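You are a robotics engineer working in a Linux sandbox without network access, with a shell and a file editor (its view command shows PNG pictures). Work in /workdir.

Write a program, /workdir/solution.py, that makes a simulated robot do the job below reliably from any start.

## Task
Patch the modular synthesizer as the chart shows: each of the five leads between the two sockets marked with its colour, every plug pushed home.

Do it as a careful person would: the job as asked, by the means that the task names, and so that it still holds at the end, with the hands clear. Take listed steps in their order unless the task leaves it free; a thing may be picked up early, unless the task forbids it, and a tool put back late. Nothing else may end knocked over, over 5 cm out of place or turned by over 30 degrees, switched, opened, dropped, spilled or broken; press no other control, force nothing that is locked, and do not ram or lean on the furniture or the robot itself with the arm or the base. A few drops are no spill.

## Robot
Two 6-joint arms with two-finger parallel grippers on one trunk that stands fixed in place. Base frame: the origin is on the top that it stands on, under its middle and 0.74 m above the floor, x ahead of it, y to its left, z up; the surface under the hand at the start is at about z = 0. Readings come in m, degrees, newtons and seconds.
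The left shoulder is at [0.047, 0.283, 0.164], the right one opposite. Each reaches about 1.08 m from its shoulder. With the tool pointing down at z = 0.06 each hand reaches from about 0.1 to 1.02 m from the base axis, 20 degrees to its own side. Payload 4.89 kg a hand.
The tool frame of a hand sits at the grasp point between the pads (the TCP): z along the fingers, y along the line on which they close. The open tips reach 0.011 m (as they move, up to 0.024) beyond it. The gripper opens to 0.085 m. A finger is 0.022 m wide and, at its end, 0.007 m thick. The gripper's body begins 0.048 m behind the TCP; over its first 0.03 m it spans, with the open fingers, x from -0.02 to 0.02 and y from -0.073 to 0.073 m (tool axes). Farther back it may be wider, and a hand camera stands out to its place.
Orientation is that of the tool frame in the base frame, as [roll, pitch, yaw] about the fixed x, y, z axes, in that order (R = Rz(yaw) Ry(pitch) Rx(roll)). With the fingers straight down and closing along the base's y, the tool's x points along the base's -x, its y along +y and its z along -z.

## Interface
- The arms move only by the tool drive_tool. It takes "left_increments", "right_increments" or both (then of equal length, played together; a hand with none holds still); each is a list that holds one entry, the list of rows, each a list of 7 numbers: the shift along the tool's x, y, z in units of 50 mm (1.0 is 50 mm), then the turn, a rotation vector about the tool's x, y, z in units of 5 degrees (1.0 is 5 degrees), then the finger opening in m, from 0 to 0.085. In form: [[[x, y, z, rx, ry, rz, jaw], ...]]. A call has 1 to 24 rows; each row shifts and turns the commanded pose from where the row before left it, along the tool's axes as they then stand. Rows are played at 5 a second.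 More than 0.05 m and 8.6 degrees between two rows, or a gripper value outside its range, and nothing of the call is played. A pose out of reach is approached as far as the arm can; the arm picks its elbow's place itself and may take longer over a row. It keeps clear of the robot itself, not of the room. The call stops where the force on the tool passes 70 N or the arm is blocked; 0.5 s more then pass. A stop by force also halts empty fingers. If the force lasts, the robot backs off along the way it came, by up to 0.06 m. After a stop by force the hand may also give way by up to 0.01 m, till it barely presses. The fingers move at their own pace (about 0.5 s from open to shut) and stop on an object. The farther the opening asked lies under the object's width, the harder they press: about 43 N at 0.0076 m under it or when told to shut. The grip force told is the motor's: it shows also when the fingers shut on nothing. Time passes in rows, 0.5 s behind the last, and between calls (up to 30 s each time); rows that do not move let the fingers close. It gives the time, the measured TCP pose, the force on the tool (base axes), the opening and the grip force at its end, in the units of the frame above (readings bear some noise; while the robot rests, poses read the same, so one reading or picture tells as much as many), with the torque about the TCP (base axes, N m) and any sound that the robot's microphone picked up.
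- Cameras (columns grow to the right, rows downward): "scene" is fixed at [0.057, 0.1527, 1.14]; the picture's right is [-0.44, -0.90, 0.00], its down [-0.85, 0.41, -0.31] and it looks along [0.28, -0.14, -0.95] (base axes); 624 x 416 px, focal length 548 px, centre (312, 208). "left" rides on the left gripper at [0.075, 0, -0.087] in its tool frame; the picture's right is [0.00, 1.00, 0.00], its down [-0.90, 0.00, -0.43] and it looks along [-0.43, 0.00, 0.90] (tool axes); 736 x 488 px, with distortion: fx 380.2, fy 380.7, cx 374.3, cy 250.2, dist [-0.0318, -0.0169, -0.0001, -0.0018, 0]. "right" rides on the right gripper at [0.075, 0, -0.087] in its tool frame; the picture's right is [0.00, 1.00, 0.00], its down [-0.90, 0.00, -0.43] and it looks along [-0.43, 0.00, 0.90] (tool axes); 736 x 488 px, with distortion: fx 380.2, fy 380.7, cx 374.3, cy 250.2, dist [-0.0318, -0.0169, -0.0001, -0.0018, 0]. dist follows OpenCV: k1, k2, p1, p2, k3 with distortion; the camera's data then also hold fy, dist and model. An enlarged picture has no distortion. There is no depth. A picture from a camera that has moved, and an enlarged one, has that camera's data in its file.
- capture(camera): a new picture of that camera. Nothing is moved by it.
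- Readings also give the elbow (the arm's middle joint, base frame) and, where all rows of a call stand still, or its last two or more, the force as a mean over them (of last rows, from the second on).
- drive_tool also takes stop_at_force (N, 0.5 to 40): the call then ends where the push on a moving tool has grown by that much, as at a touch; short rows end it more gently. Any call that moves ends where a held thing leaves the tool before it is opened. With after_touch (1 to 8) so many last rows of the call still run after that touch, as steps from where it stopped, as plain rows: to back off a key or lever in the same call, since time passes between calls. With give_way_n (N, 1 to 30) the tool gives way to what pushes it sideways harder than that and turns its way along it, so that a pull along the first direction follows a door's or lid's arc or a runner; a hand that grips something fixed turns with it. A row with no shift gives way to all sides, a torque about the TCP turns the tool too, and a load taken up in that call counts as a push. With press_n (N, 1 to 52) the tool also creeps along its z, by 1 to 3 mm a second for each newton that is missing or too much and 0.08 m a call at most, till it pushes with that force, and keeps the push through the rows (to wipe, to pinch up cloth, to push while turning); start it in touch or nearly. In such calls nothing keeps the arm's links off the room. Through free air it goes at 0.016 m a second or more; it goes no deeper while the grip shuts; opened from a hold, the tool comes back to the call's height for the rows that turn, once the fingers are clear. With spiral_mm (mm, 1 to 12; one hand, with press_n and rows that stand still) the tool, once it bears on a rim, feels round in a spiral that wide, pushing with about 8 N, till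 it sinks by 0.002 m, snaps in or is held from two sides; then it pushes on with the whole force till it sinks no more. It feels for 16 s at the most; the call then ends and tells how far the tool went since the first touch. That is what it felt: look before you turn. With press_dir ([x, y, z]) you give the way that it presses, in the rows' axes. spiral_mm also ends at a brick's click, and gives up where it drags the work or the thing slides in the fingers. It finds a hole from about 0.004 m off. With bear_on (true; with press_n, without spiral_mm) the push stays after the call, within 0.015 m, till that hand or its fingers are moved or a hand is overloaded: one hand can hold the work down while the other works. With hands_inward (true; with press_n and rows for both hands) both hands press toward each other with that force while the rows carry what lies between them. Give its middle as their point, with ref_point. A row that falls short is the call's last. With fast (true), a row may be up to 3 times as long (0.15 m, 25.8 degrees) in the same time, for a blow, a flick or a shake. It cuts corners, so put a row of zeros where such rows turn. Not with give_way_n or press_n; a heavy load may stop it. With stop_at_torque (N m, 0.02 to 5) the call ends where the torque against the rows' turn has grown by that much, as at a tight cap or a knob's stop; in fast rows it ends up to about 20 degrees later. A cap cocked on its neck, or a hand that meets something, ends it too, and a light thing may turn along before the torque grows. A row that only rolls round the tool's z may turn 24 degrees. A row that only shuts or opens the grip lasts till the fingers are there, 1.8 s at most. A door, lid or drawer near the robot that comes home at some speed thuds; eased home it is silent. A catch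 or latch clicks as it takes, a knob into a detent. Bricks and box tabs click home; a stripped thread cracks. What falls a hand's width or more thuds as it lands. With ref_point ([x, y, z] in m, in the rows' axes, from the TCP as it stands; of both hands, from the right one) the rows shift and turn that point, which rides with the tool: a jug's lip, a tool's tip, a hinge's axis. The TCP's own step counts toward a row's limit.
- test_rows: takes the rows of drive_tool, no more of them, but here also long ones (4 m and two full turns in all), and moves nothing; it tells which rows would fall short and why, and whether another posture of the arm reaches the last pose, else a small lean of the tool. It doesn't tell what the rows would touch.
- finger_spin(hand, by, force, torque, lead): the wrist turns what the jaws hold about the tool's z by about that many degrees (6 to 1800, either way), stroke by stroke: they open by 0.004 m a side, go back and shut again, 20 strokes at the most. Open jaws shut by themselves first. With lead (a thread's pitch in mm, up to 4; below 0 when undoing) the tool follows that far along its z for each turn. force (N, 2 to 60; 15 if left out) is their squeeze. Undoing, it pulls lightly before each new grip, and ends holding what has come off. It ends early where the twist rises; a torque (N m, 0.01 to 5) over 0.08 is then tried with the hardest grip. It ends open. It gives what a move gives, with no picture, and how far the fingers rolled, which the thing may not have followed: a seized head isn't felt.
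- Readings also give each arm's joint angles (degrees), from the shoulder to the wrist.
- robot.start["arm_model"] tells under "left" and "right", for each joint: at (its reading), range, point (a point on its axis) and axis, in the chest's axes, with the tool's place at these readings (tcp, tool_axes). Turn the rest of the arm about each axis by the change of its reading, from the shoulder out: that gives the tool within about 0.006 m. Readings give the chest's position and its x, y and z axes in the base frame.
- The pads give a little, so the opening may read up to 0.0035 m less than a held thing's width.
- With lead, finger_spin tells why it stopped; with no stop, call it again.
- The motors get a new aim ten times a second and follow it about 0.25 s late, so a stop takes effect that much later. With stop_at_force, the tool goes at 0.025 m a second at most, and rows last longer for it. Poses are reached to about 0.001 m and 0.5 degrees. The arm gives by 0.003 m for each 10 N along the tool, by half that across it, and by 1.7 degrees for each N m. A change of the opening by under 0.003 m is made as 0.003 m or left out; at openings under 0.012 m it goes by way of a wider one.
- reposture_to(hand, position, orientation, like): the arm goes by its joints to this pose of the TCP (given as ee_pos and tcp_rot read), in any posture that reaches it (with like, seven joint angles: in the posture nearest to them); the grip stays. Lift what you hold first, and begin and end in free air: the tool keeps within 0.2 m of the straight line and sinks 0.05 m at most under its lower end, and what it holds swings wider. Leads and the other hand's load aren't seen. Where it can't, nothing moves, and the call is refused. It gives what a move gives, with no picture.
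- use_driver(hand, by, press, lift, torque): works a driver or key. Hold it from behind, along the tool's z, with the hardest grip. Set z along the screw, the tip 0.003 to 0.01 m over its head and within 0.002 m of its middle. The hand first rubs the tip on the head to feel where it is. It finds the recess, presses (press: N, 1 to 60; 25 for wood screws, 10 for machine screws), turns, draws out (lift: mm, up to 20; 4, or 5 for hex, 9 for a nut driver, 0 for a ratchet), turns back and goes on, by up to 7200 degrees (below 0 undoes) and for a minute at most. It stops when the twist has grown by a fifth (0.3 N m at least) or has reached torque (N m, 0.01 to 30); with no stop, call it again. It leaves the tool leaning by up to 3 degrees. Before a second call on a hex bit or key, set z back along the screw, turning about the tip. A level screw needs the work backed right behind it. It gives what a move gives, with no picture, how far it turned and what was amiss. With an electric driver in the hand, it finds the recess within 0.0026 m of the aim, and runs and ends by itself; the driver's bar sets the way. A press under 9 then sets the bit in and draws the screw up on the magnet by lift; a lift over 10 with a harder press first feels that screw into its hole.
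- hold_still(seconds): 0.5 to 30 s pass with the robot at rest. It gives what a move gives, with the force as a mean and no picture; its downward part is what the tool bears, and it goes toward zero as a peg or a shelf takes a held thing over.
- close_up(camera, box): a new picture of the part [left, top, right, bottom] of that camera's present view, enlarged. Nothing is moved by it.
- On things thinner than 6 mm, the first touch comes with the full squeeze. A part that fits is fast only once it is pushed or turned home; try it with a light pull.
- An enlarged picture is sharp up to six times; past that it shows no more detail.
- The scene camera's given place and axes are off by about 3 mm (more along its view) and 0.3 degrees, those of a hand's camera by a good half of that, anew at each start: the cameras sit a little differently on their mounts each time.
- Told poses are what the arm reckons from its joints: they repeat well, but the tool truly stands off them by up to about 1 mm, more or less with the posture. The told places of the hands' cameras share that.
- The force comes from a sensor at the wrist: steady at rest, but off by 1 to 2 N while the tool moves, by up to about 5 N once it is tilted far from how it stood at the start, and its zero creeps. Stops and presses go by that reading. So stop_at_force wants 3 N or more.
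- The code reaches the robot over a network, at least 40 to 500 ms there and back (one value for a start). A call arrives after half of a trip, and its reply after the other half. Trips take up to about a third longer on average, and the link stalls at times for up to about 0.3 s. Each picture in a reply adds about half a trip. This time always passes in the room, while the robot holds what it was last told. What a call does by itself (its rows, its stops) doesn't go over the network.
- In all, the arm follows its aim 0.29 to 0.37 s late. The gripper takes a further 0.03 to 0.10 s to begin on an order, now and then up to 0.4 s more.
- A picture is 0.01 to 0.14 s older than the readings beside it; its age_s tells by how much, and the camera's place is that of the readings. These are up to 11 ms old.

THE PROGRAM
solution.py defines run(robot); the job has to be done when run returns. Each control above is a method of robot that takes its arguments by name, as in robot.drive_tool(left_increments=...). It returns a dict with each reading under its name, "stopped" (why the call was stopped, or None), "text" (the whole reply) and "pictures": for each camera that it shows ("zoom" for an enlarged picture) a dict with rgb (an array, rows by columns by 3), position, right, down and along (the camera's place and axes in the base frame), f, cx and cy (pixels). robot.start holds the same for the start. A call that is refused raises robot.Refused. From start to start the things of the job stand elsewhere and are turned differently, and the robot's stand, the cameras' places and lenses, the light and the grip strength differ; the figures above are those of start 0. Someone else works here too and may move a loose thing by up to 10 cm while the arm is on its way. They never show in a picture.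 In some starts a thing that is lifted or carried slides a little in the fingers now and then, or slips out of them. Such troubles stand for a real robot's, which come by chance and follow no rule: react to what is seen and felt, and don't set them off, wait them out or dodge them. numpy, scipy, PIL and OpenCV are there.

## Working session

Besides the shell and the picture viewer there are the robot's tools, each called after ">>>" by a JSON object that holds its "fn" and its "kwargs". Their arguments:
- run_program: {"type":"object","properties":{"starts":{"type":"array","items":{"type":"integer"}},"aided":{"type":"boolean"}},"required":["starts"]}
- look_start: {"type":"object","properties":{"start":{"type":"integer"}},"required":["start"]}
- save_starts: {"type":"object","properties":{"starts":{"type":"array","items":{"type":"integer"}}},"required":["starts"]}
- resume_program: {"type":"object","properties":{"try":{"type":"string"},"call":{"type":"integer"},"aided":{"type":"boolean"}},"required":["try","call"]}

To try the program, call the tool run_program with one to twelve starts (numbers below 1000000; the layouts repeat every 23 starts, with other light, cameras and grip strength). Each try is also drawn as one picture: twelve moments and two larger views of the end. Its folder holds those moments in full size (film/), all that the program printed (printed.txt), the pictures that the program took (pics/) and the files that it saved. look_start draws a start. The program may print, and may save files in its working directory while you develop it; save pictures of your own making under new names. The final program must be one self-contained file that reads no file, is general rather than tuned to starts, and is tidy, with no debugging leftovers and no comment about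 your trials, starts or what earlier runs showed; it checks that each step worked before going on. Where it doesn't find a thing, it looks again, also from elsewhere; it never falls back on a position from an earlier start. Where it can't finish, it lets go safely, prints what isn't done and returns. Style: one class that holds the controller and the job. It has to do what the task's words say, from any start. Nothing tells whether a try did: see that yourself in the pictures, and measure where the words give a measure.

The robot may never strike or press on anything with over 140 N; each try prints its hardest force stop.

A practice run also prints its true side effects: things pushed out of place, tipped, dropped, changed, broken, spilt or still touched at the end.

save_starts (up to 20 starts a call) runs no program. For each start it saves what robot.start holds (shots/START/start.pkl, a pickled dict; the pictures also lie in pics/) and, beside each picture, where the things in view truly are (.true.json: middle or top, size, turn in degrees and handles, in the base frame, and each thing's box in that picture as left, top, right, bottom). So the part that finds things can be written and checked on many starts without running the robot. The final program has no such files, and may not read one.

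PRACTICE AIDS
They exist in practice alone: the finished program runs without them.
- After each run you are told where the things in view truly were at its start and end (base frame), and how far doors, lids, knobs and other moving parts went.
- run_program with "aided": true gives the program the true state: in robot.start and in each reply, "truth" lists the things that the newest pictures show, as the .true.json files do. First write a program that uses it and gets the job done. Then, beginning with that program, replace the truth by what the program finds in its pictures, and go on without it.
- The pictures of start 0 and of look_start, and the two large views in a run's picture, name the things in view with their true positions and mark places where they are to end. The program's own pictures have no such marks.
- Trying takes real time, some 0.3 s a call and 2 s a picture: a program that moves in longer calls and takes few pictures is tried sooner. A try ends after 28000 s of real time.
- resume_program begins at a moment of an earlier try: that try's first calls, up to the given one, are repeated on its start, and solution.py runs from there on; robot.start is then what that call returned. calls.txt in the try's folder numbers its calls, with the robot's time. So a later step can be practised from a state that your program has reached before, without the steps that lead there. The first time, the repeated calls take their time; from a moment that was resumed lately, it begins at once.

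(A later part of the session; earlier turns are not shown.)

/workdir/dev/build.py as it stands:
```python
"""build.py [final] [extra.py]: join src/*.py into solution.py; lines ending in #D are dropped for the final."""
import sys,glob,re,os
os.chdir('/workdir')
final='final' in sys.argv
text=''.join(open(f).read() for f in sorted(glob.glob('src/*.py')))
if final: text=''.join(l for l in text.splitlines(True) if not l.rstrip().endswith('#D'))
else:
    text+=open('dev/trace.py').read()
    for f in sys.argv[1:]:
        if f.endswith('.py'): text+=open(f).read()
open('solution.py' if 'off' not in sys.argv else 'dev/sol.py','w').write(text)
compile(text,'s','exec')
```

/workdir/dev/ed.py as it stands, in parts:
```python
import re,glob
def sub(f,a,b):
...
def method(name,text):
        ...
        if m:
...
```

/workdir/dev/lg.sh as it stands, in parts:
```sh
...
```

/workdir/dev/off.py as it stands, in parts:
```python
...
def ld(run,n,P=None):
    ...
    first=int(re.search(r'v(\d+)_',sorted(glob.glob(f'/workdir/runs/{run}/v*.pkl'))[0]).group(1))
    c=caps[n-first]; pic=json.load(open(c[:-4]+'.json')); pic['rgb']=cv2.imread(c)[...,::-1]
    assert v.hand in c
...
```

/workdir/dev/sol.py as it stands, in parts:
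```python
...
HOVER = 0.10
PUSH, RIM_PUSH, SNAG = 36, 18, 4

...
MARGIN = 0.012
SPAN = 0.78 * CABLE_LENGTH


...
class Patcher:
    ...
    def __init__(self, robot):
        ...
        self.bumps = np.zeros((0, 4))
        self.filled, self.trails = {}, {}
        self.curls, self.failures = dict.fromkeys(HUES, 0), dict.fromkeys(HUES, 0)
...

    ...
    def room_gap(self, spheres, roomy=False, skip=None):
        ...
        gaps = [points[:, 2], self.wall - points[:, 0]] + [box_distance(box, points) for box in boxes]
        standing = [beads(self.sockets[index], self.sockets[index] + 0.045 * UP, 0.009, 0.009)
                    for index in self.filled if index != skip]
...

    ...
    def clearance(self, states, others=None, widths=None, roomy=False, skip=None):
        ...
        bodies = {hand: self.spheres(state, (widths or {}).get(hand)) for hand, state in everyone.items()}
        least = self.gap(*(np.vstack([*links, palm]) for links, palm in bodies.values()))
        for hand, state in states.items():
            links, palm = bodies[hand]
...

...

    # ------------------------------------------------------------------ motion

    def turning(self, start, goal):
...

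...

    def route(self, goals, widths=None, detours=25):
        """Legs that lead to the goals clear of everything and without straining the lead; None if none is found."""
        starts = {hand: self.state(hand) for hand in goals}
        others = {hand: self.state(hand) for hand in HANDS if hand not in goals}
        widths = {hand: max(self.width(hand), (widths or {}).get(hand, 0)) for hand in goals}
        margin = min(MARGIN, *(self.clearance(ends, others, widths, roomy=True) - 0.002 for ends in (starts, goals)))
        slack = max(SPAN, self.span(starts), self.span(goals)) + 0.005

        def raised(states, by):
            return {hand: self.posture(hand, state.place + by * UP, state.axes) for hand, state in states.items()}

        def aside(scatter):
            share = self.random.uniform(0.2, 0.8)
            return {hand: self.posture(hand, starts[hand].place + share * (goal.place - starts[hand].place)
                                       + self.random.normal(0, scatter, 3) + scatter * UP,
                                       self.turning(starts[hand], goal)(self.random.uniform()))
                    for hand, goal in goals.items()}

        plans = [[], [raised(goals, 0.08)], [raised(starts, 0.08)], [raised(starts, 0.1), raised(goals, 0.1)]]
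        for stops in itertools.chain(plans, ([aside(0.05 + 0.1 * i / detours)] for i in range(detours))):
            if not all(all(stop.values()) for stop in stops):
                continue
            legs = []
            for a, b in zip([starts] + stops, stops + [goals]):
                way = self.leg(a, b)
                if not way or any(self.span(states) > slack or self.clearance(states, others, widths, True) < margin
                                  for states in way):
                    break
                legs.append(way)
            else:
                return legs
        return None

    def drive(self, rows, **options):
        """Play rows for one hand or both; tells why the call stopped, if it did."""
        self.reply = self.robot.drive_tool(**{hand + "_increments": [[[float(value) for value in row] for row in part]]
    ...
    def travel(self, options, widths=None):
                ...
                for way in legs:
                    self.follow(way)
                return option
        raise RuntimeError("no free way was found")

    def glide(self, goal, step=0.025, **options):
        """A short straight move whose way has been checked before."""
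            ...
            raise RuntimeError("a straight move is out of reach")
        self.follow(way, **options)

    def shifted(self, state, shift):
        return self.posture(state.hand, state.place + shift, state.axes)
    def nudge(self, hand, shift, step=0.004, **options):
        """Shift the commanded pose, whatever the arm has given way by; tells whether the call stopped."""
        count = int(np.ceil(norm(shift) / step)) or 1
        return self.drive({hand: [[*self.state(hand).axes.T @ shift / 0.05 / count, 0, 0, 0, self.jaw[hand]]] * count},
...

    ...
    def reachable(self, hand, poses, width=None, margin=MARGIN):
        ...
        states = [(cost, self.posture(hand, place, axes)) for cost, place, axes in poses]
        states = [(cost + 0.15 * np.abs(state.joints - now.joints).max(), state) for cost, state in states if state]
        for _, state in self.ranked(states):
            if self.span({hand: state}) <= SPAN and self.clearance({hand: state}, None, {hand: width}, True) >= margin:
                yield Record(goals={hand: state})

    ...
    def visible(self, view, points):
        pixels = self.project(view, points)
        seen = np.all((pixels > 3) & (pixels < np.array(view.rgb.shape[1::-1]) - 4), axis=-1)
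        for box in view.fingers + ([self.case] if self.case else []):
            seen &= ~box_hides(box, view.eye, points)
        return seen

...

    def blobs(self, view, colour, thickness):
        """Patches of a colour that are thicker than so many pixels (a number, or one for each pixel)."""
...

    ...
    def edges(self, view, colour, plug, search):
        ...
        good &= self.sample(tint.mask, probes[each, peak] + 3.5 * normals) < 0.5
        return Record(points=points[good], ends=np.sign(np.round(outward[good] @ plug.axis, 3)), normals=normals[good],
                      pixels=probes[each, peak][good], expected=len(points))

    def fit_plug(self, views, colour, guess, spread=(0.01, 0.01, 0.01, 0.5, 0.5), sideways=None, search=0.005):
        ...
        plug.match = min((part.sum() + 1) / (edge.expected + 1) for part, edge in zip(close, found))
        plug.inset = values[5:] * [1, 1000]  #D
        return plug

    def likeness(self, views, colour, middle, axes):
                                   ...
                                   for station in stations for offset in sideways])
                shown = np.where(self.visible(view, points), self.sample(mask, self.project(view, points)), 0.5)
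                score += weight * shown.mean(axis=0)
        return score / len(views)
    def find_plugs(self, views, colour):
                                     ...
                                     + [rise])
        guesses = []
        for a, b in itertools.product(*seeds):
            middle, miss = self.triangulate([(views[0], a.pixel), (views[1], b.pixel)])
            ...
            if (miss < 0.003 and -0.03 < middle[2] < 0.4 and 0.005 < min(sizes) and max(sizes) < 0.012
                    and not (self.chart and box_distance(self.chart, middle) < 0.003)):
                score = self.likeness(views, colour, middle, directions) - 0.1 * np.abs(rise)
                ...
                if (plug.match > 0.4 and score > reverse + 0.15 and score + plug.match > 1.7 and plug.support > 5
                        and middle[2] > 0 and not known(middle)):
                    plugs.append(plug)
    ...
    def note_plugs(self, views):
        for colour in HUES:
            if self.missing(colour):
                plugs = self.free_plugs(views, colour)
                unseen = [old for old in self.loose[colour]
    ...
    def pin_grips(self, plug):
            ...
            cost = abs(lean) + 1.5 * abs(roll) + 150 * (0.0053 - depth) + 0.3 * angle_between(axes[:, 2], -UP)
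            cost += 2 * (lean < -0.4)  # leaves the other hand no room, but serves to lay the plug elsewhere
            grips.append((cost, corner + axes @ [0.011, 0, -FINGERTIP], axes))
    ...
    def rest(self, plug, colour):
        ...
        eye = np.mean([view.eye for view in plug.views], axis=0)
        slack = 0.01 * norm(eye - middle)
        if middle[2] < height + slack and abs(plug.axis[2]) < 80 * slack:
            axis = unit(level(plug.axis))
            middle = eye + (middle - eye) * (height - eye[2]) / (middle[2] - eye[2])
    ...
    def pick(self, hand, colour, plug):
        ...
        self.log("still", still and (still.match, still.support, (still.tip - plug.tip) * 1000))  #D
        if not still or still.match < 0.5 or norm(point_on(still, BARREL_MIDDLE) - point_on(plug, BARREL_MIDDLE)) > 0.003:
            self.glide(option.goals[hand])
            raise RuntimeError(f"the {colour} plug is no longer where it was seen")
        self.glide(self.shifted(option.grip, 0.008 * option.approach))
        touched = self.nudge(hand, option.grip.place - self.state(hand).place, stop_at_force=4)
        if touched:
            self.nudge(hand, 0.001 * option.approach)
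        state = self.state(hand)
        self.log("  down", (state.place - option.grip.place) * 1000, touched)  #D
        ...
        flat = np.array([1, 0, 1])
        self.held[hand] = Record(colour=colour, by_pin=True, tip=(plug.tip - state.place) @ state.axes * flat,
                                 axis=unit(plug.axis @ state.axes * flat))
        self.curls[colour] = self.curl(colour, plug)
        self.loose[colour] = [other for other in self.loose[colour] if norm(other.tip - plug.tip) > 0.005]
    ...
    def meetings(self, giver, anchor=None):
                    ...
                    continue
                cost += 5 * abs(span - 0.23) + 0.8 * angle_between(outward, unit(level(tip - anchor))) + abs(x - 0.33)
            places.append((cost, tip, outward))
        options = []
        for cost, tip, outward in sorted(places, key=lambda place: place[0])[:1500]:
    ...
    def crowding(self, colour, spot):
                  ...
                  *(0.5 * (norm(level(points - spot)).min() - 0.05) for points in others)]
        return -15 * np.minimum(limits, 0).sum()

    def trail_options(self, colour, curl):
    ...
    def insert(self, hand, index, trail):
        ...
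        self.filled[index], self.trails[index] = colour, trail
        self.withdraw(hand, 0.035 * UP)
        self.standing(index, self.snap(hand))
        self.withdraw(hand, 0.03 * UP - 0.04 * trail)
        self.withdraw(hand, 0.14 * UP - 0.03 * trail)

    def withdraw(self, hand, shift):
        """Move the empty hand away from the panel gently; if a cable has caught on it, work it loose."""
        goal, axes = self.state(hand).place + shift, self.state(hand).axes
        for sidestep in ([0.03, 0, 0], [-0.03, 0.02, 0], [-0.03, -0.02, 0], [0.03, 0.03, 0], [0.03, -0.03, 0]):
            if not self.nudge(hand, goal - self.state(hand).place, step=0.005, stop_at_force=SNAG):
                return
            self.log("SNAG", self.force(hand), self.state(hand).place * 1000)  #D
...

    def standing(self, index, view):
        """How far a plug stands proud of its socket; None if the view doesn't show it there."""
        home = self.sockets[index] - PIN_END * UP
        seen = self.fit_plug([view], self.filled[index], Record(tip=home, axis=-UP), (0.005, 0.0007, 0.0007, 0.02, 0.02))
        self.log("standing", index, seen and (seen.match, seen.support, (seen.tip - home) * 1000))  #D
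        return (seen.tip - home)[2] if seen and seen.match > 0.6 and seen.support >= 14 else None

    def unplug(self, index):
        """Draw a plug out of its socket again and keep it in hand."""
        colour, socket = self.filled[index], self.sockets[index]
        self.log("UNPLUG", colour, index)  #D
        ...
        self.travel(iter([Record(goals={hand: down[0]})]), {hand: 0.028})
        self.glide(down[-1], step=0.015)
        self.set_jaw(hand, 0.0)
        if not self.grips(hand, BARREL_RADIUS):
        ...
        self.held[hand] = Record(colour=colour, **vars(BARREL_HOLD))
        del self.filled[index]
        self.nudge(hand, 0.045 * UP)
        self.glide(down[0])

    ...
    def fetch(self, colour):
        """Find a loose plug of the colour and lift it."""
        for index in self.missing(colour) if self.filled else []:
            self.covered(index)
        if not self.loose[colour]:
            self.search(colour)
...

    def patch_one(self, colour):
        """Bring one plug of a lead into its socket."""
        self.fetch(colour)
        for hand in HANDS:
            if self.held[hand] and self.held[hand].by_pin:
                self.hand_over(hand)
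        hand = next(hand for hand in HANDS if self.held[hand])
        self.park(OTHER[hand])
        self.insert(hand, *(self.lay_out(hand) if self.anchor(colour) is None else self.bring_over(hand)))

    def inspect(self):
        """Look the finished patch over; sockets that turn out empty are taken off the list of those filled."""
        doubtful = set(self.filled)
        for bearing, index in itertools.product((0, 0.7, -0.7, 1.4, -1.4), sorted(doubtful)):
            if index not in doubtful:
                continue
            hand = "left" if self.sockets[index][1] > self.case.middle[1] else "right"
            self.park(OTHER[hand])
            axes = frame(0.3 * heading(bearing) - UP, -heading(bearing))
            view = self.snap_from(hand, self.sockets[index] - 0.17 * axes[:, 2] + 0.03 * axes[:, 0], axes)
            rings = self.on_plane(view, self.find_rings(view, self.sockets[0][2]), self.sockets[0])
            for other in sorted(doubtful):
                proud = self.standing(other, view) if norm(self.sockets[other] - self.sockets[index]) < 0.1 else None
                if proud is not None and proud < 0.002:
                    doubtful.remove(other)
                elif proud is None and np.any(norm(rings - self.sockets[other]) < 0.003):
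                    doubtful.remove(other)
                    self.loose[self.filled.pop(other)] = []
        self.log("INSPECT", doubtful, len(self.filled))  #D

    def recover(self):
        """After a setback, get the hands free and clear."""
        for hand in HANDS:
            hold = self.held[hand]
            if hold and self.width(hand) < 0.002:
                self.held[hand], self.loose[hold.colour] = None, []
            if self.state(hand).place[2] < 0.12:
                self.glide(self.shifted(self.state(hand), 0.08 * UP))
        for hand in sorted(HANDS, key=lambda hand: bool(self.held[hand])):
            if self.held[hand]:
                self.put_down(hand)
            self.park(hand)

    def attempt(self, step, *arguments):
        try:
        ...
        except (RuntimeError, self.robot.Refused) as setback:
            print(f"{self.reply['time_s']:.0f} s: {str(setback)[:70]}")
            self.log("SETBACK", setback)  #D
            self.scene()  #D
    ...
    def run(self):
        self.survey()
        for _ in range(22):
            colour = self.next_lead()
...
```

View /workdir/pics/m.png

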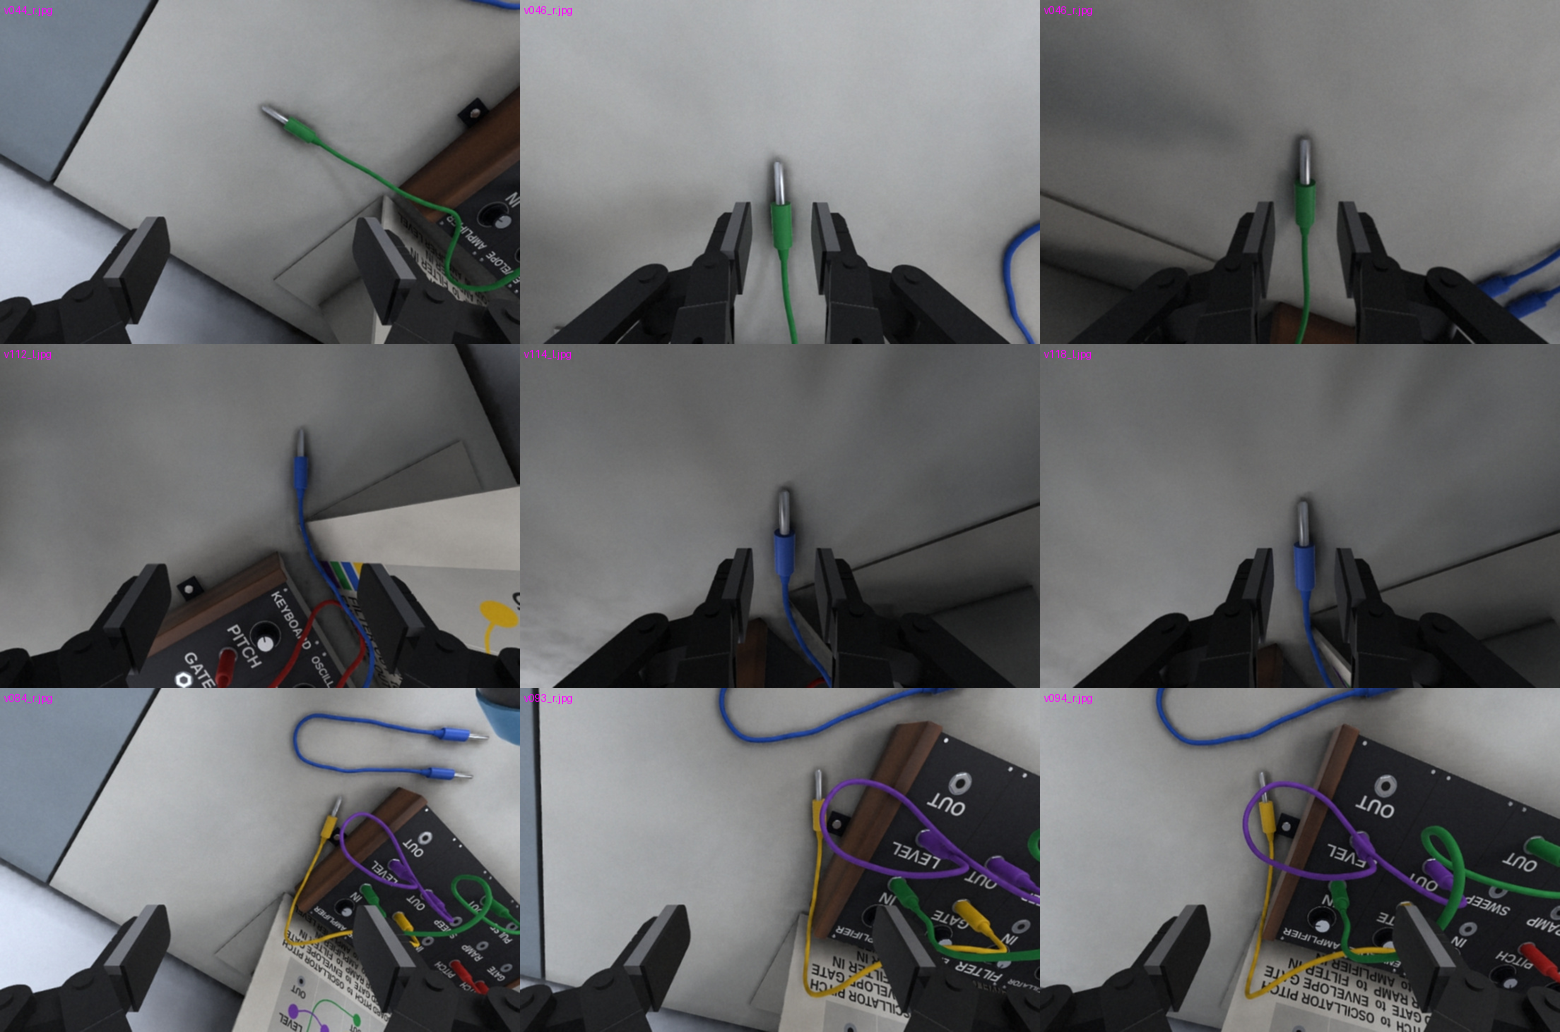

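```bash
cd /workdir && cp -r src dev/src_015 && cat > /tmp/ed1.py <<'E'
from ed import *
sub('0','PUSH, RIM_PUSH, SNAG = 36, 18, 4','PUSH, RIM_PUSH, SNAG = 36, 18, 7')
sub('0','SPAN = 0.78 * CABLE_LENGTH','SPAN = 0.78 * CABLE_LENGTH\nLOOP_REACH = 0.9 * CABLE_LENGTH')
sub('1',"self.filled, self.trails = {}, {}","self.filled, self.trails, self.proud = {}, {}, {}")
sub('3','''        least = self.gap(*(np.vstack([*links, palm]) for links, palm in bodies.values()))
''','''        (links_a, palm_a), (links_b, palm_b) = bodies.values()
        least = min(self.gap(palm_a, palm_b), self.gap(np.vstack([*links_a, palm_a]), np.vstack(links_b)) - 0.02,
                    self.gap(np.vstack(links_a), palm_b) - 0.02)
''')
sub('3','''    # ------------------------------------------------------------------ motion
''','''    def loop_depth(self, spheres):
        """How deep spheres are within the reach of the finished leads' loops."""
        loops = [self.sockets[self.patch[colour]] + (PLUG_END - PIN_END) * UP
                 for colour in set(self.filled.values()) if not self.missing(colour)]
        return np.max([(LOOP_REACH - cdist(spheres[:, :3], ends).sum(axis=1)) / 2 + spheres[:, 3] for ends in loops],
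                      initial=0)

    def may_catch(self, states):
        return any((self.held[hand] and self.filled) or self.loop_depth(self.spheres(state)[1]) > 0
                   for hand, state in states.items())

    def exposure(self, way):
        """How much a way sweeps the hands sideways through the loops."""
        return sum(self.loop_depth(self.spheres(b[hand])[1])
                   * (norm(level(b[hand].place - a[hand].place)) + 0.08 * turn_between(a[hand].axes, b[hand].axes))
                   for a, b in zip(way, way[1:]) for hand in a)

    # ------------------------------------------------------------------ motion
''')
method('route','''
    def route(self, goals, widths=None, detours=25):
        """Legs that lead to the goals clear of everything and without straining the lead; None if none is found."""
        starts = {hand: self.state(hand) for hand in goals}
        others = {hand: self.state(hand) for hand in HANDS if hand not in goals}
        widths = {hand: max(self.width(hand), (widths or {}).get(hand, 0)) for hand in goals}
        margin = min(MARGIN, *(self.clearance(ends, others, widths, roomy=True) - 0.002 for ends in (starts, goals)))
        slack = max(SPAN, self.span(starts), self.span(goals)) + 0.005

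        def raised(states, by):
            return [{hand: self.shifted(state, by * UP) for hand, state in states.items()}] if by else []

        def aside(scatter):
            share = self.random.uniform(0.2, 0.8)
            return {hand: self.posture(hand, starts[hand].place + share * (goal.place - starts[hand].place)
                                       + self.random.normal(0, scatter, 3) + scatter * UP,
                                       self.turning(starts[hand], goal)(self.random.uniform()))
                    for hand, goal in goals.items()}

        def laid(stops):
            if all(all(stop.values()) for stop in stops):
                legs = [self.leg(a, b) for a, b in zip([starts] + stops, stops + [goals])]
                if all(legs) and all(self.span(states) <= slack for way in legs for states in way):
                    return legs
            return None

        rises = (0, 0.04, 0.09, 0.15) if self.filled else (0, 0.09)
        plans = [(up + down, laid(raised(starts, up) + raised(goals, down))) for up in rises for down in rises]
        plans = self.ranked([(rise + 300 * self.exposure(sum(legs, [starts])), legs) for rise, legs in plans if legs])
        for legs in itertools.chain((legs for _, legs in plans),
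                                    (laid([aside(0.05 + 0.1 * i / detours)]) for i in range(detours))):
            if legs and all(self.clearance(states, others, widths, True) >= margin for way in legs for states in way):
                return legs
        return None
''')
method('follow','''
    def play(self, way, **options):
        rows = {}
        for hand in way[0]:
            states = [self.state(hand)] + [states[hand] for states in way]
            rows[hand] = [[*a.axes.T @ (b.place - a.place) / 0.05,
                           *Rotation.from_matrix(a.axes.T @ b.axes).as_rotvec(degrees=True) / 5, self.jaw[hand]]
                          for a, b in zip(states, states[1:])]
        return self.drive(rows, **options)

    def off_by(self, goals):
        return max(norm(self.state(hand).place - goal.place) + 0.1 * turn_between(self.state(hand).axes, goal.axes)
                   for hand, goal in goals.items())

    def follow(self, way):
        """Go along a way; where a cable may catch, go slowly, and go back at the first pull."""
        gone = [{hand: self.state(hand) for hand in way[0]}]
        for wary, part in itertools.groupby(way, self.may_catch):
            part = list(part)
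            for rows in (part[first:first + 24] for first in range(0, len(part), 24)):
                stopped = self.play(rows, **({"stop_at_force": SNAG} if wary else {}))
                gone += rows
                if stopped:
                    self.log("SNAG", [(h, self.force(h), self.state(h).place * 1000) for h in way[0]])  #D
                    self.scene()  #D
                    here = int(np.argmin([self.off_by(states) for states in gone]))
                    self.play(gone[max(here - 2, 0):here + 1][::-1], stop_at_force=3 * SNAG)
                    raise RuntimeError("a move met with resistance")
                if 0.004 < self.off_by(rows[-1]) < 0.015:
                    self.play(rows[-1:], stop_at_force=SNAG)
                if self.off_by(rows[-1]) > 0.008:
                    raise RuntimeError("an arm fell short of its aim")
        for hand, goal in way[-1].items():  #D
            self.log("  at", hand, self.state(hand).place * 1000, "err", (self.state(hand).place - goal.place) * 1000, np.degrees(turn_between(self.state(hand).axes, goal.axes)), "F", self.force(hand), "w", self.width(hand), "j", np.degrees(self.state(hand).joints).round(), "D %.0f" % (1000 * self.loop_depth(self.spheres(goal)[1])))  #D
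''')
sub('3','''    def glide(self, goal, step=0.025, **options):''','''    def glide(self, goal, step=0.025):''')
sub('3','''        self.follow(way, **options)

    def shifted''','''        self.follow(way)

    def shifted''')
sub('3',"count = int(np.ceil(norm(shift) / step)) or 1","count = int(np.clip(np.ceil(norm(shift) / step), 1, 24))")
sub('3','''        states = [(cost + 0.15 * np.abs(state.joints - now.joints).max(), state) for cost, state in states if state]
''','''        states = [(cost + 0.15 * np.abs(state.joints - now.joints).max()
                   + 15 * self.loop_depth(self.spheres(state, width)[1]), state) for cost, state in states if state]
''')
sub('6',"cost += 2 * (lean < -0.4)","cost += 2 * (lean < -0.2)")
sub('6','''        slack = 0.01 * norm(eye - middle)
        if middle[2] < height + slack and abs(plug.axis[2]) < 80 * slack:
''','''        plug.lying = middle[2] < height + 0.006 and abs(plug.axis[2]) < 0.35
        if plug.lying:
''')
sub('6','''        if not still or still.match < 0.5 or norm(point_on(still, BARREL_MIDDLE) - point_on(plug, BARREL_MIDDLE)) > 0.003:
            self.glide(option.goals[hand])
            raise RuntimeError(f"the {colour} plug is no longer where it was seen")
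        self.glide(self.shifted(option.grip, 0.008 * option.approach))
        touched = self.nudge(hand, option.grip.place - self.state(hand).place, stop_at_force=4)
        if touched:
            self.nudge(hand, 0.001 * option.approach)
''','''        crept = still and point_on(still, PIN_END) - point_on(plug, PIN_END)
        if not still or still.match < 0.5 or norm(crept) > 0.006:
            self.glide(option.goals[hand])
            raise RuntimeError(f"the {colour} plug is no longer where it was seen")
        crept *= max(0, 1 - 0.0015 / (norm(crept) + 1e-9))
        self.glide(self.shifted(option.grip, crept + 0.008 * option.approach))
        goal = option.grip.place + crept - 0.004 * plug.lying * UP
        touched = self.nudge(hand, goal - self.state(hand).place, step=0.002, stop_at_force=3.5)
        if touched:
            self.nudge(hand, 0.0008 * UP)
''')
sub('6',"tip=(plug.tip - state.place) @ state.axes * flat,\n                                 axis=unit(plug.axis @ state.axes * flat))\n        self.curls","tip=(plug.tip + crept - state.place) @ state.axes * flat,\n                                 axis=unit(plug.axis @ state.axes * flat))\n        self.curls")
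sub('4','''                        and middle[2] > 0 and not known(middle)):''','''                        and middle[2] > 0 and not on_chart(middle) and not known(middle)):''')
sub('4','''                    and not (self.chart and box_distance(self.chart, middle) < 0.003)):''','''                    and not on_chart(middle)):''')
sub('4','''        guesses = []
        for a, b in itertools.product(*seeds):''','''
        def on_chart(middle):
            return self.chart and box_distance(self.chart, middle) < (0.003 if middle[2] < 0.02 else 0.012)

        guesses = []
        for a, b in itertools.product(*seeds):''')
sub('6','''        return -15 * np.minimum(limits, 0).sum()
''','''        return -15 * np.minimum(limits, 0).sum() + 8 * self.loop_depth(np.array([[*level(spot) + 0.1 * UP, 0.02]]))
''')
sub('6','''                cost += 5 * abs(span - 0.23) + 0.8 * angle_between(outward, unit(level(tip - anchor))) + abs(x - 0.33)
''','''                cost += 5 * abs(span - 0.23) + 0.8 * angle_between(outward, unit(level(tip - anchor))) + abs(x - 0.33)
            cost += 8 * self.loop_depth(beads(tip, tip - 0.14 * outward + 0.12 * UP, 0.03, 0.1))
''')
sub('6','''        self.withdraw(hand, 0.035 * UP)
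        self.standing(index, self.snap(hand))
        self.withdraw(hand, 0.03 * UP - 0.04 * trail)
        self.withdraw(hand, 0.14 * UP - 0.03 * trail)
''','''        self.withdraw(hand, 0.035 * UP)
        proud = self.standing(index, self.snap(hand))
        if proud and proud > 0.003:
            self.proud[index] = proud
        self.withdraw(hand, 0.03 * UP - 0.02 * trail)
        self.withdraw(hand, 0.15 * UP)
''')
sub('6',"step=0.005, stop_at_force=SNAG):\n                return","stop_at_force=SNAG / 2):\n                return")
method('standing','''
    def standing(self, index, view):
        """How far a plug stands proud of its socket; None if the view doesn't show it there."""
        home = self.sockets[index] - PIN_END * UP
        fits = [self.fit_plug([view], self.filled[index], Record(tip=home + rise * UP, axis=-UP),
                              (0.004, 0.0006, 0.0006, 0.015, 0.015), search=0.003) for rise in np.arange(0, PIN_END, 0.006)]
        seen = max(filter(None, fits), key=lambda fit: fit.support, default=None)
        self.log("standing", index, seen and (seen.match, seen.support, (seen.tip - home) * 1000))  #D
        return (seen.tip - home)[2] if seen and seen.match > 0.65 and seen.support >= 17 else None
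''')
sub('6','''        self.glide(down[-1], step=0.015)
        self.set_jaw(hand, 0.0)''','''        self.glide(self.shifted(down[-1], self.proud.get(index, 0) * UP), step=0.015)
        self.set_jaw(hand, 0.0)''')
sub('6','''        del self.filled[index]
''','''        del self.filled[index]
        self.proud.pop(index, None)
''')
method('inspect','''
    def inspect(self):
        """Look the patch over from several sides, and note the plugs that have come out or stand proud."""
        readings = {index: [] for index in self.filled}
        for bearing, index in itertools.product((0.9, 1.5, 0.4, 2.0, 0, 1.2), sorted(readings)):
            if index not in readings or bearing in [seen_from for seen_from, _ in readings[index]]:
                continue
            hand = "left" if self.sockets[index][1] > self.case.middle[1] - 0.02 else "right"
            self.park(OTHER[hand])
            poses = []
            for yaw, lean, distance in itertools.product((0, 0.25, -0.25, 0.5), (0.25, 0.1), (0.31, 0.35, 0.39)):
                side = spin(UP, -SIDE[hand] * (bearing + yaw)) @ -AHEAD
                axes = frame(-UP * np.cos(lean) - side * np.sin(lean), side)
                poses.append((abs(yaw) - 2 * lean + 4 * distance,
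                              self.sockets[index] - axes @ (CAMERA + distance * unit([-0.3, 0, 0.9])), axes))
            self.travel(self.reachable(hand, poses, JAW_OPEN), {hand: JAW_OPEN})
            view = self.snap(hand)
            rings = self.on_plane(view, self.find_rings(view, self.sockets[0][2]), self.sockets[0])
            for other in sorted(readings):
                sight = view.eye - self.sockets[other]
                if other != index and (norm(sight) > 0.42 or unit(sight)[2] > 0.93):
                    continue
                proud = self.standing(other, view)
                readings[other].append((bearing, proud))
                heights = [height for _, height in readings[other] if height is not None]
                if proud is None and np.any(norm(rings - self.sockets[other]) < 0.003):
                    self.loose[self.filled.pop(other)] = []
                elif len(heights) > 1 and min(heights[-2:]) > 0.002:
                    self.proud[other] = np.median(heights)
                elif proud is None or abs(proud) > 0.002:
                    continue
                del readings[other]
        self.log("INSPECT", list(readings), self.proud, len(self.filled))  #D
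''')
method('patch_one','''
    def patch_one(self, colour):
        """Bring one plug of a lead into its socket."""
        proud = [index for index in self.patch[colour] if index in self.proud]
        if proud:
            self.unplug(proud[0])
        else:
            self.fetch(colour)
        for hand in HANDS:
            if self.held[hand] and self.held[hand].by_pin:
                self.hand_over(hand)
        hand = next(hand for hand in HANDS if self.held[hand])
        self.park(OTHER[hand])
        self.insert(hand, *(self.lay_out(hand) if self.anchor(colour) is None else self.bring_over(hand)))
''')
sub('7',"            if self.missing(colour):\n                begun","            if self.missing(colour) or set(self.patch[colour]) & set(self.proud):\n                begun")
sub('7','''        for index in self.missing(colour) if self.filled else []:
            self.covered(index)
''','')
sub('7','''            if self.state(hand).place[2] < 0.12:
                self.glide(self.shifted(self.state(hand), 0.08 * UP))
''','''            height = self.state(hand).place[2]
            if height < (0.12 if self.held[hand] else 0.28):
                self.withdraw(hand, (0.08 if self.held[hand] else 0.3 - height) * UP)
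''')
E
dev/py /tmp/ed1.py && python3 dev/build.py off && cat > /tmp/t2.py <<'E'
from off import *
import time
run='015_start4'
P,v=ld(run,111); P.proud={}
for i in P.filled: print(i,P.filled[i],P.standing(i,v))
t=time.time(); legs=P.route({'right':P.parked('right')},{'right':.085}); print(time.time()-t,[ (len(w),w[-1]['right'].place) for w in legs])
t=time.time(); P.next_lead(); print(time.time()-t)
E
dev/py /tmp/t2.py | grep -v standing; python3 dev/resume.py 015_start4 111 'p.proud={}; trail=p.trails[4]
p.withdraw("right", 0.03 * UP - 0.02 * trail); p.scene(); p.withdraw("right", 0.15 * UP); p.scene()
p.inspect(); p.recover()'
```

```text
1 purple None
3 purple None
2 green 0.0005553666113911476
5 green None
12 red None
9 red None
8 blue None
7 blue None
11 yellow None
4 yellow -0.0010978102542884421
0.3389904499053955 [(6, array([ 0.39, -0.09,  0.28])), (31, array([ 0.36, -0.54,  0.4 ])), (3, array([ 0.36, -0.54,  0.36]))]
order []
2.86102294921875e-05
606 1080.7 s capture
```

>>> {"fn": "resume_program", "kwargs": {"try": "015_start4", "call": 606}}

```text
start 4: the program ran to its end; ended at 1141 s after 26 calls; force stops 0; side effects: none; picture: runs/016_start4/film.png
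truly, at the start (base frame, m): red patch lead middle [0.237, 0.316, 0.003]; red patch plug middle [0.192, 0.194, 0.007], turned 23.0 degrees; red patch plug middle [0.239, 0.186, 0.007], turned 158.0 degrees; yellow patch lead middle [0.345, 0.398, 0.003]; yellow patch plug middle [0.352, 0.269, 0.007], turned 33.0 degrees; yellow patch plug middle [0.398, 0.28, 0.007], turned -174.0 degrees; blue patch plug middle [0.328, -0.333, 0.007], turned -166.0 degrees; green patch lead middle [0.588, 0.391, 0.003]; green patch plug middle [0.522, 0.28, 0.007], turned 108.0 degrees; green patch plug middle [0.567, 0.263, 0.007], turned 126.0 degrees; purple patch lead middle [0.447, -0.443, 0.003]; purple patch plug middle [0.382, -0.331, 0.007], turned -3.0 degrees; purple patch plug middle [0.427, -0.315, 0.007], turned 2.0 degrees; patch chart middle [0.615, -0.044, 0.133], turned -89.0 degrees
truly, at the end (base frame, m): red patch lead middle [0.436, 0.139, 0.113]; red patch plug middle [0.387, 0.133, 0.066], turned -100.0 degrees; red patch plug middle [0.387, 0.059, 0.066], turned -25.0 degrees; yellow patch lead middle [0.379, 0.035, 0.128]; yellow patch plug middle [0.387, -0.089, 0.066], turned -138.0 degrees; yellow patch plug middle [0.337, 0.133, 0.066], turned -132.0 degrees; blue patch lead middle [0.416, 0.052, 0.137]; blue patch plug middle [0.337, 0.059, 0.066], turned -131.0 degrees; blue patch plug middle [0.387, -0.015, 0.066], turned -119.0 degrees; green patch lead middle [0.328, -0.123, 0.167]; green patch plug middle [0.387, -0.163, 0.066], turned 129.0 degrees; green patch plug middle [0.287, -0.015, 0.066], turned 169.0 degrees; purple patch lead middle [0.339, -0.188, 0.098]; purple patch plug middle [0.337, -0.089, 0.066], turned -171.0 degrees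; purple patch plug middle [0.337, -0.163, 0.066], turned 128.0 degrees
{1: 'purple', 3: 'purple', 2: 'green', 5: 'green', 12: 'red', 9: 'red', 8: 'blue', 7: 'blue', 11: 'yellow', 4: 'yellow'}
```

```bash
cd /workdir; dev/lg.sh 016_start4 0 9999 'xx' 150 | sed 's/err.*F/F/'; ls runs/016_start4/*.jpg | tr '\n' ' '
```

```text
1092.4 at right [396.48 -110.19 396.54] F [0.1 -0.4 0.4] w 0.085 j [17. -8. 91. 79. 75. -103.] D 0
1095.5 at right [264.78 -253.09 322.84] F [0.6 -1. 0.3] w 0.085 j [-5. -49. 124. 83. 78. -56.] D 0
1095.5 snap v112_r
1095.5 standing 1 (0.82, 18, ([-0.16, 0.27, -0.61]))
1095.5 standing 2 (0.73, 16, ([0.25, -0.15, 14.]))
1097.7 at right [264.68 -253.49 362.34] F [0.7 -0.8 -0.3] w 0.085 j [-5. -48. 118. 79. 78. -56.] D 0
1099.5 at right [278.18 -162.39 329.64] F [0.5 -1.1 0.4] w 0.085 j [21. -35. 121. 98. 83. -30.] D 0
1100.8 at right [278.68 -162.59 288.64] F [0.5 -0.5 0.5] w 0.085 j [20. -35. 126. 103. 83. -31.] D 0
1100.8 snap v113_r
1100.8 standing 2 (1.0, 22, ([0.33, -0.31, 4.75]))
1100.8 standing 3 (0.73, 16, ([0.11, 0.08, -0.87]))
1100.8 standing 4 (0.69, 15, ([-0.27, -0.35, -0.01]))
1100.8 standing 5 (1.0, 22, ([-0.09, 0.16, -1.07]))
1100.8 standing 7 (1.0, 26, ([0.09, 0. , -0.52]))
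1106.0 at right [359.88 -541.09 398.24] F [0.1 0.1 0.5] w 0.085 j [-47. -26. 102. 76. 90. -2.] D 0
1107.3 at right [360.38 -539.49 359.84] F [0.3 0. 0.4] w 0.085 j [-46. -27. 108. 81. 90. -1.] D 0
1109.4 at left [359.72 540.09 449.96] F [-1.2 -0.7 -0.4] w 0.085 j [-47. -24. 93. 69. 90. 43.] D 0
1115.7 at left [292.02 117.19 255.56] F [-1.3 -0.1 -0.3] w 0.085 j [28. -27. 128. 115. 84. -23.] D 10
1115.7 snap v114_l
1115.7 standing 3 (1.0, 26, ([-0.15, -0.08, -1.14]))
1115.7 standing 4 (1.0, 26, ([-0.08, -0.06, -1.1]))
1115.7 standing 8 (1.0, 22, ([0.07, -0.03, -1.6]))
1115.7 standing 9 (1.0, 22, ([-0.01, -0.09, -1.18]))
1115.7 standing 11 (1.0, 22, ([-0.02, -0.28, -1.43]))
1115.7 standing 12 (1.0, 22, ([0.05, -0.1 , -1.56]))
1122.2 at left [358.42 541.09 358.46] F [-1.4 -0.8 -0.3] w 0.085 j [-47. -27. 109. 81. 90. -2.] D 0
1127.2 at right [381.88 -236.09 295.84] F [0.2 -0.9 0.6] w 0.085 j [-2. -25. 118. 94. 76. -88.] D 0
1128.6 at right [381.88 -235.19 255.04] F [0.3 -0.6 0.9] w 0.085 j [-2. -24. 123. 100. 76. -87.] D 0
1128.6 snap v115_r
1128.6 standing 2 (1.0, 22, ([-0.16, 0.16, -1.08]))
1128.6 INSPECT [] {} 10
1139.4 at right [359.78 -539.79 509.44] F [0.2 -0.1 0.4] w 0.085 j [-46. -20. 82. 61. 90. 43.] D 0
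1141.3 at right [359.38 -539.89 360.34] F [0.2 -0.7 0.8] w 0.085 j [-46. -27. 108. 81. 90. 44.] D 0
runs/016_start4/s1083.jpg runs/016_start4/s1090.jpg runs/016_start4/v112_r.jpg runs/016_start4/v113_r.jpg runs/016_start4/v114_l.jpg runs/016_start4/v115_r.jpg 
```

```bash
cd /workdir && cat > /tmp/t3.py <<'E'
from off import *
sol.Patcher.log=lambda *a:None
run='016_start4'
ims=[]
for n,i in ((112,2),(113,2),(113,5),(114,3)):
    P,v=ld(run,n)
    home=P.sockets[i]-PIN_END*UP
    fits=[P.fit_plug([v],P.filled[i],Record(tip=home+r*UP,axis=-UP),(0.004,.0006,.0006,.015,.015),search=.003) for r in np.arange(0,PIN_END,.006)]
    print(n,i,[(f.support,round(f.match,2),round((f.tip-home)[2]*1000,1),f.inset.round(1).tolist()) for f in fits if f])
    f=max(filter(None,fits),key=lambda f:f.support)
    ims.append(draw(P,v,P.filled[i],f,z=5,half=38))
show(ims)
E
dev/py /tmp/t3.py
```

```text
112 2 []Traceback (most recent call last):
  File "/tmp/t3.py", line 10, in <module>
    f=max(filter(None,fits),key=lambda f:f.support)
ValueError: max() iterable argument is empty
```

View /workdir/pics/a.png

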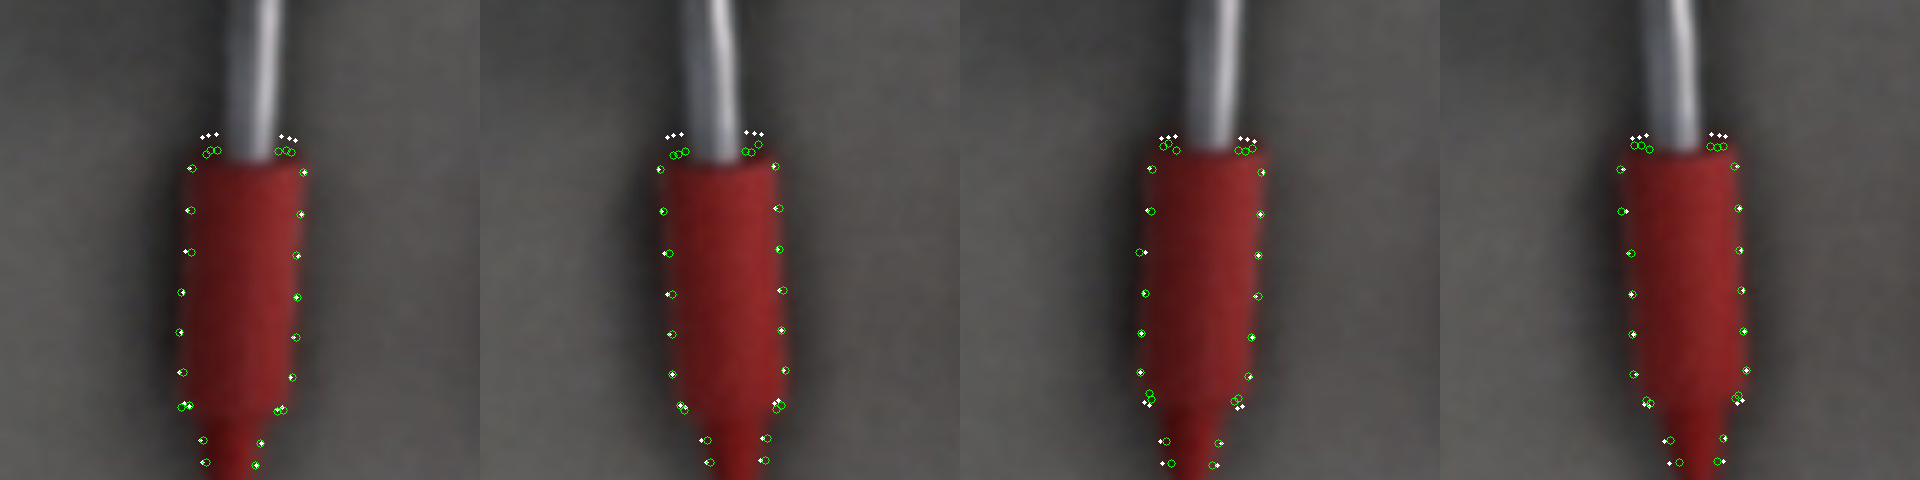

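```bash
cd /workdir && ls runs/016_start4/pics | grep png | tr '\n' ' ' | cut -c1-300; sed -i 's/    c=caps\[n-first\];/    last=int(re.search(r"v(\\d+)_",sorted(glob.glob(f"\/workdir\/runs\/{run}\/v*.pkl"))[-1]).group(1)); c=caps[n-last-1];/' dev/off.py && dev/py /tmp/t3.py
```

```text
661_right.png 663_zoom.png 666_zoom.png 669_right.png 673_right.png 679_left.png 684_right.png 
112 2 [(13, np.float64(0.61), np.float64(-2.0), [0.4, 0.2]), (13, np.float64(0.61), np.float64(-1.2), [0.4, 0.5]), (14, np.float64(0.65), np.float64(11.1), [-0.1, 1.4]), (16, np.float64(0.74), np.float64(14.0), [-0.2, 1.3]), (16, np.float64(0.74), np.float64(14.9), [-0.1, 1.0])]
113 2 [(16, np.float64(0.74), np.float64(-1.9), [0.2, 0.1]), (20, np.float64(0.91), np.float64(3.7), [-0.0, 2.6]), (22, np.float64(1.0), np.float64(4.8), [-0.1, 2.5]), (17, np.float64(0.78), np.float64(7.7), [0.1, 0.7]), (17, np.float64(0.78), np.float64(8.5), [0.1, 0.3])]
113 5 [(22, np.float64(1.0), np.float64(-1.1), [0.4, 1.1]), (22, np.float64(1.0), np.float64(-0.8), [0.4, 1.0]), (22, np.float64(1.0), np.float64(-0.5), [0.4, 1.0]), (22, np.float64(1.0), np.float64(-0.2), [0.4, 1.0]), (5, np.float64(0.22), np.float64(26.7), [0.2, -1.0])]
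114 3 [(26, np.float64(1.0), np.float64(-1.1), [0.3, 0.6]), (26, np.float64(1.0), np.float64(-1.0), [0.3, 0.6]), (26, np.float64(1.0), np.float64(-0.8), [0.3, 0.6]), (15, np.float64(0.59), np.float64(8.0), [-0.0, -0.2]), (15, np.float64(0.59), np.float64(17.6), [-0.7, 0.4])]
```

View /workdir/pics/a.png

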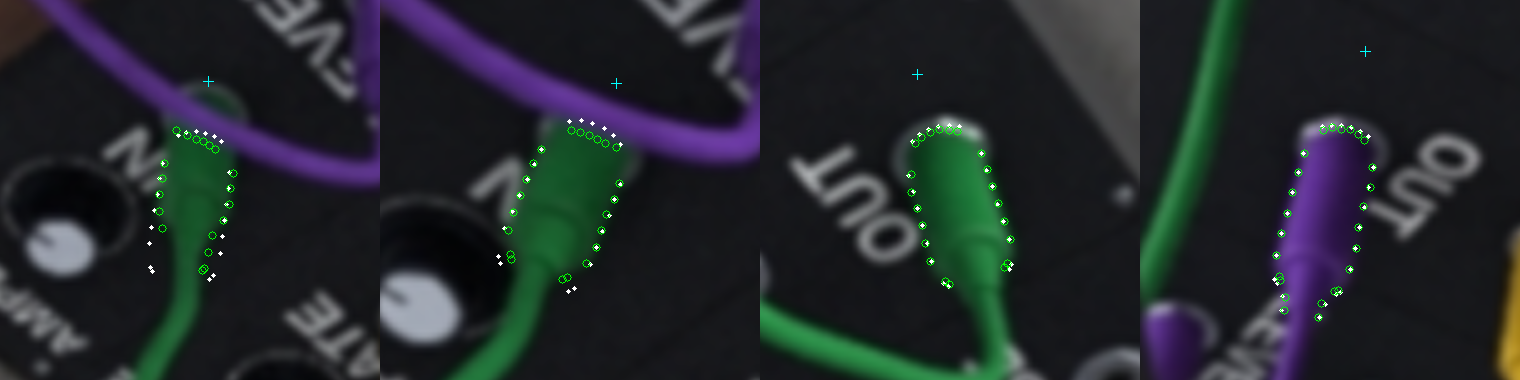

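```bash
cd /workdir && cat dev/bench.py; cat > /tmp/ed2.py <<'E'
from ed import *
sub('4','''    def blobs(self, view, colour, thickness):''','''    def other_lead(self, view, colour, pixels):
        """Whether a lead of another colour shows at these pixels, and so may hide this one."""
        return sum(self.sample(self.tint(view, name).mask, pixels) for name in HUES if name != colour) > 0.5

    def blobs(self, view, colour, thickness):''')
sub('4','''        return Record(points=points[good], ends=np.sign(np.round(outward[good] @ plug.axis, 3)), normals=normals[good],
                      pixels=probes[each, peak][good], expected=len(points))
''','''        borders = np.where(good[:, None], probes[each, peak], pixels)
        clear = ~(self.other_lead(view, colour, borders + 1.5 * normals) | self.other_lead(view, colour, borders + 3 * normals))
        good &= clear
        return Record(points=points[good], ends=np.sign(np.round(outward[good] @ plug.axis, 3)), normals=normals[good],
                      pixels=borders[good], expected=clear.sum())
''')
sub('4','''                shown = np.where(self.visible(view, points), self.sample(mask, self.project(view, points)), 0.5)
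''','''                pixels = self.project(view, points)
                shown = np.where(self.visible(view, points), self.sample(mask, pixels), 0.5)
                shown = np.maximum(shown, 0.5 * self.other_lead(view, colour, pixels) * (weight > 0))
''')
sub('4','''        plug.inset = values[5:] * [1, 1000]  #D
''','''        plug.foot = sum(int(np.sum(part & (edge.ends > 0))) for part, edge in zip(close, found))
        plug.inset = values[5:] * [1, 1000]  #D
''')
sub('6',"seen.match > 0.65 and seen.support >= 17 else None","seen.match > 0.8 and seen.support >= 15 and seen.foot >= 4 else None")
sub('6',"seen and (seen.match, seen.support, (seen.tip - home) * 1000))","seen and (seen.match, seen.support, seen.foot, (seen.tip - home) * 1000))")
E
cp dev/sol.py dev/sol_old.py; dev/py /tmp/ed2.py && python3 dev/build.py off && dev/py /tmp/t3.py
```

```text
"""bench.py RUN... : run find_plugs on every stereo pair of the runs, list accepted/rejected candidates"""
from off import *
import sys,multiprocessing as mp
def pairs(run):
    L=open(f'/workdir/runs/{run}/log.txt').read().splitlines(); out=[]; last=[]
    for i,l in enumerate(L):
        m=re.search(r'snap v(\d+)',l)
        if m:
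            last.append(int(m.group(1)))
            if i+1<len(L) and ' cand ' in L[i+1]: out.append((run,last[-2],last[-1]))
    return out
def work(j):
    run,a,b=j; rec=[]
    sol.Patcher.log=lambda self,*x: rec.append(x) if x[0]=='  cand' else None
    P,va=ld(run,a); P,vb=ld(run,b,P); t=time.time(); res=[]
    for c in HUES:
        rec.clear(); got=P.find_plugs([va,vb],c)
        for x in rec: res.append((run,a,c,x[2],x[3],*x[4:9],any(norm(point_on(p,BARREL_MIDDLE)*1000-x[2])<1e-6 for p in got)))
    return res,time.time()-t
if __name__=='__main__':
    J=[j for r in sys.argv[1:] for j in pairs(r)]
    with mp.Pool(2) as pool: out=pool.map(work,J)
    pickle.dump([r for o,_ in out for r in o],open('/tmp/bench.pkl','wb')); print(len(J),'pairs; time',np.mean([t for _,t in out]),max(t for _,t in out))
112 2 [(13, np.float64(0.67), np.float64(-2.0), [0.4, 0.2]), (13, np.float64(0.67), np.float64(-1.2), [0.4, 0.5]), (14, np.float64(0.71), np.float64(0.3), [0.3, 0.8]), (14, np.float64(0.71), np.float64(4.9), [0.2, 0.8]), (11, np.float64(0.63), np.float64(13.2), [0.1, 0.6])]
113 2 [(16, np.float64(1.0), np.float64(-1.9), [0.2, 0.1]), (16, np.float64(1.0), np.float64(-1.1), [0.2, 0.5]), (16, np.float64(1.0), np.float64(-0.4), [0.2, 0.8]), (17, np.float64(1.0), np.float64(3.9), [-0.0, 1.9]), (17, np.float64(0.95), np.float64(6.2), [0.0, 1.1])]
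113 5 [(22, np.float64(1.0), np.float64(-1.1), [0.4, 1.1]), (22, np.float64(1.0), np.float64(-0.8), [0.4, 1.0]), (22, np.float64(1.0), np.float64(-0.5), [0.4, 1.0]), (22, np.float64(1.0), np.float64(-0.2), [0.4, 1.0]), (5, np.float64(0.22), np.float64(26.7), [0.2, -1.0])]
114 3 [(26, np.float64(1.0), np.float64(-1.1), [0.3, 0.6]), (26, np.float64(1.0), np.float64(-1.0), [0.3, 0.6]), (26, np.float64(1.0), np.float64(-0.8), [0.3, 0.6]), (15, np.float64(0.59), np.float64(8.0), [-0.0, -0.2]), (15, np.float64(0.59), np.float64(17.6), [-0.7, 0.4])]
```

```bash
cd /workdir && cat > /tmp/ed3.py <<'E'
from ed import *
sub('7','''        proud = [index for index in self.patch[colour] if index in self.proud]
        if proud:
            self.unplug(proud[0])
''','''        fast = sorted((index for index in self.patch[colour] if index in self.filled), key=lambda i: i not in self.proud)
        if fast and (fast[0] in self.proud or self.setbacks % 3 == 2):
            self.unplug(fast[0])
''')
sub('7','range(22)','range(26)')
method('covered','')
sub('7','''            print(f"{self.reply['time_s']:.0f} s: {str(setback)[:70]}")
''','')
E
dev/py /tmp/ed3.py && python3 dev/build.py off && python3 dev/build.py dev/e6.py && cat > dev/sb.sh <<'E'
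#!/bin/bash
# sb.sh RUNPREFIX : setbacks and snags of each start
for d in $(ls -d /workdir/runs/$1_start* | sort -V); do echo "== ${d##*start}: $(grep -E 'SETBACK|SNAG|UNPLUG|INSPECT|Error' $d/log.txt | sed -E 's/ +/ /g; s/^ //; s/\.[0-9] / /; s/SETBACK (the )?//; s/SNAG.*/SNAG/; s/ plug is no longer where it was seen/ gone/; s/a move met with resistance/resist/; s/ was found//' | cut -c1-45 | head -${2:-14} | tr '\n' ';')"; done
E
chmod +x dev/sb.sh
cat > dev/e6.py <<'E'
def run(robot):
    import traceback
    p=Patcher(robot); t=_time.time()
    try: p.run()
    except Exception as e: print(repr(e)[:200]); p.log(traceback.format_exc())
    print(len(p.filled))
E
python3 dev/build.py dev/e6.py; cp dev/sol.py dev/sol_new.py
cd dev; (cp sol_old.py sol.py; ./py bench.py 015_start0 015_start2 015_start3 015_start5 015_start11 > /tmp/b_old.txt 2>&1; cp /tmp/bench.pkl /tmp/bench_old.pkl; cp sol_new.py sol.py; ./py bench.py 015_start0 015_start2 015_start3 015_start5 015_start11 > /tmp/b_new.txt 2>&1) > /dev/null 2>&1 &
```

```text
(no output)
```

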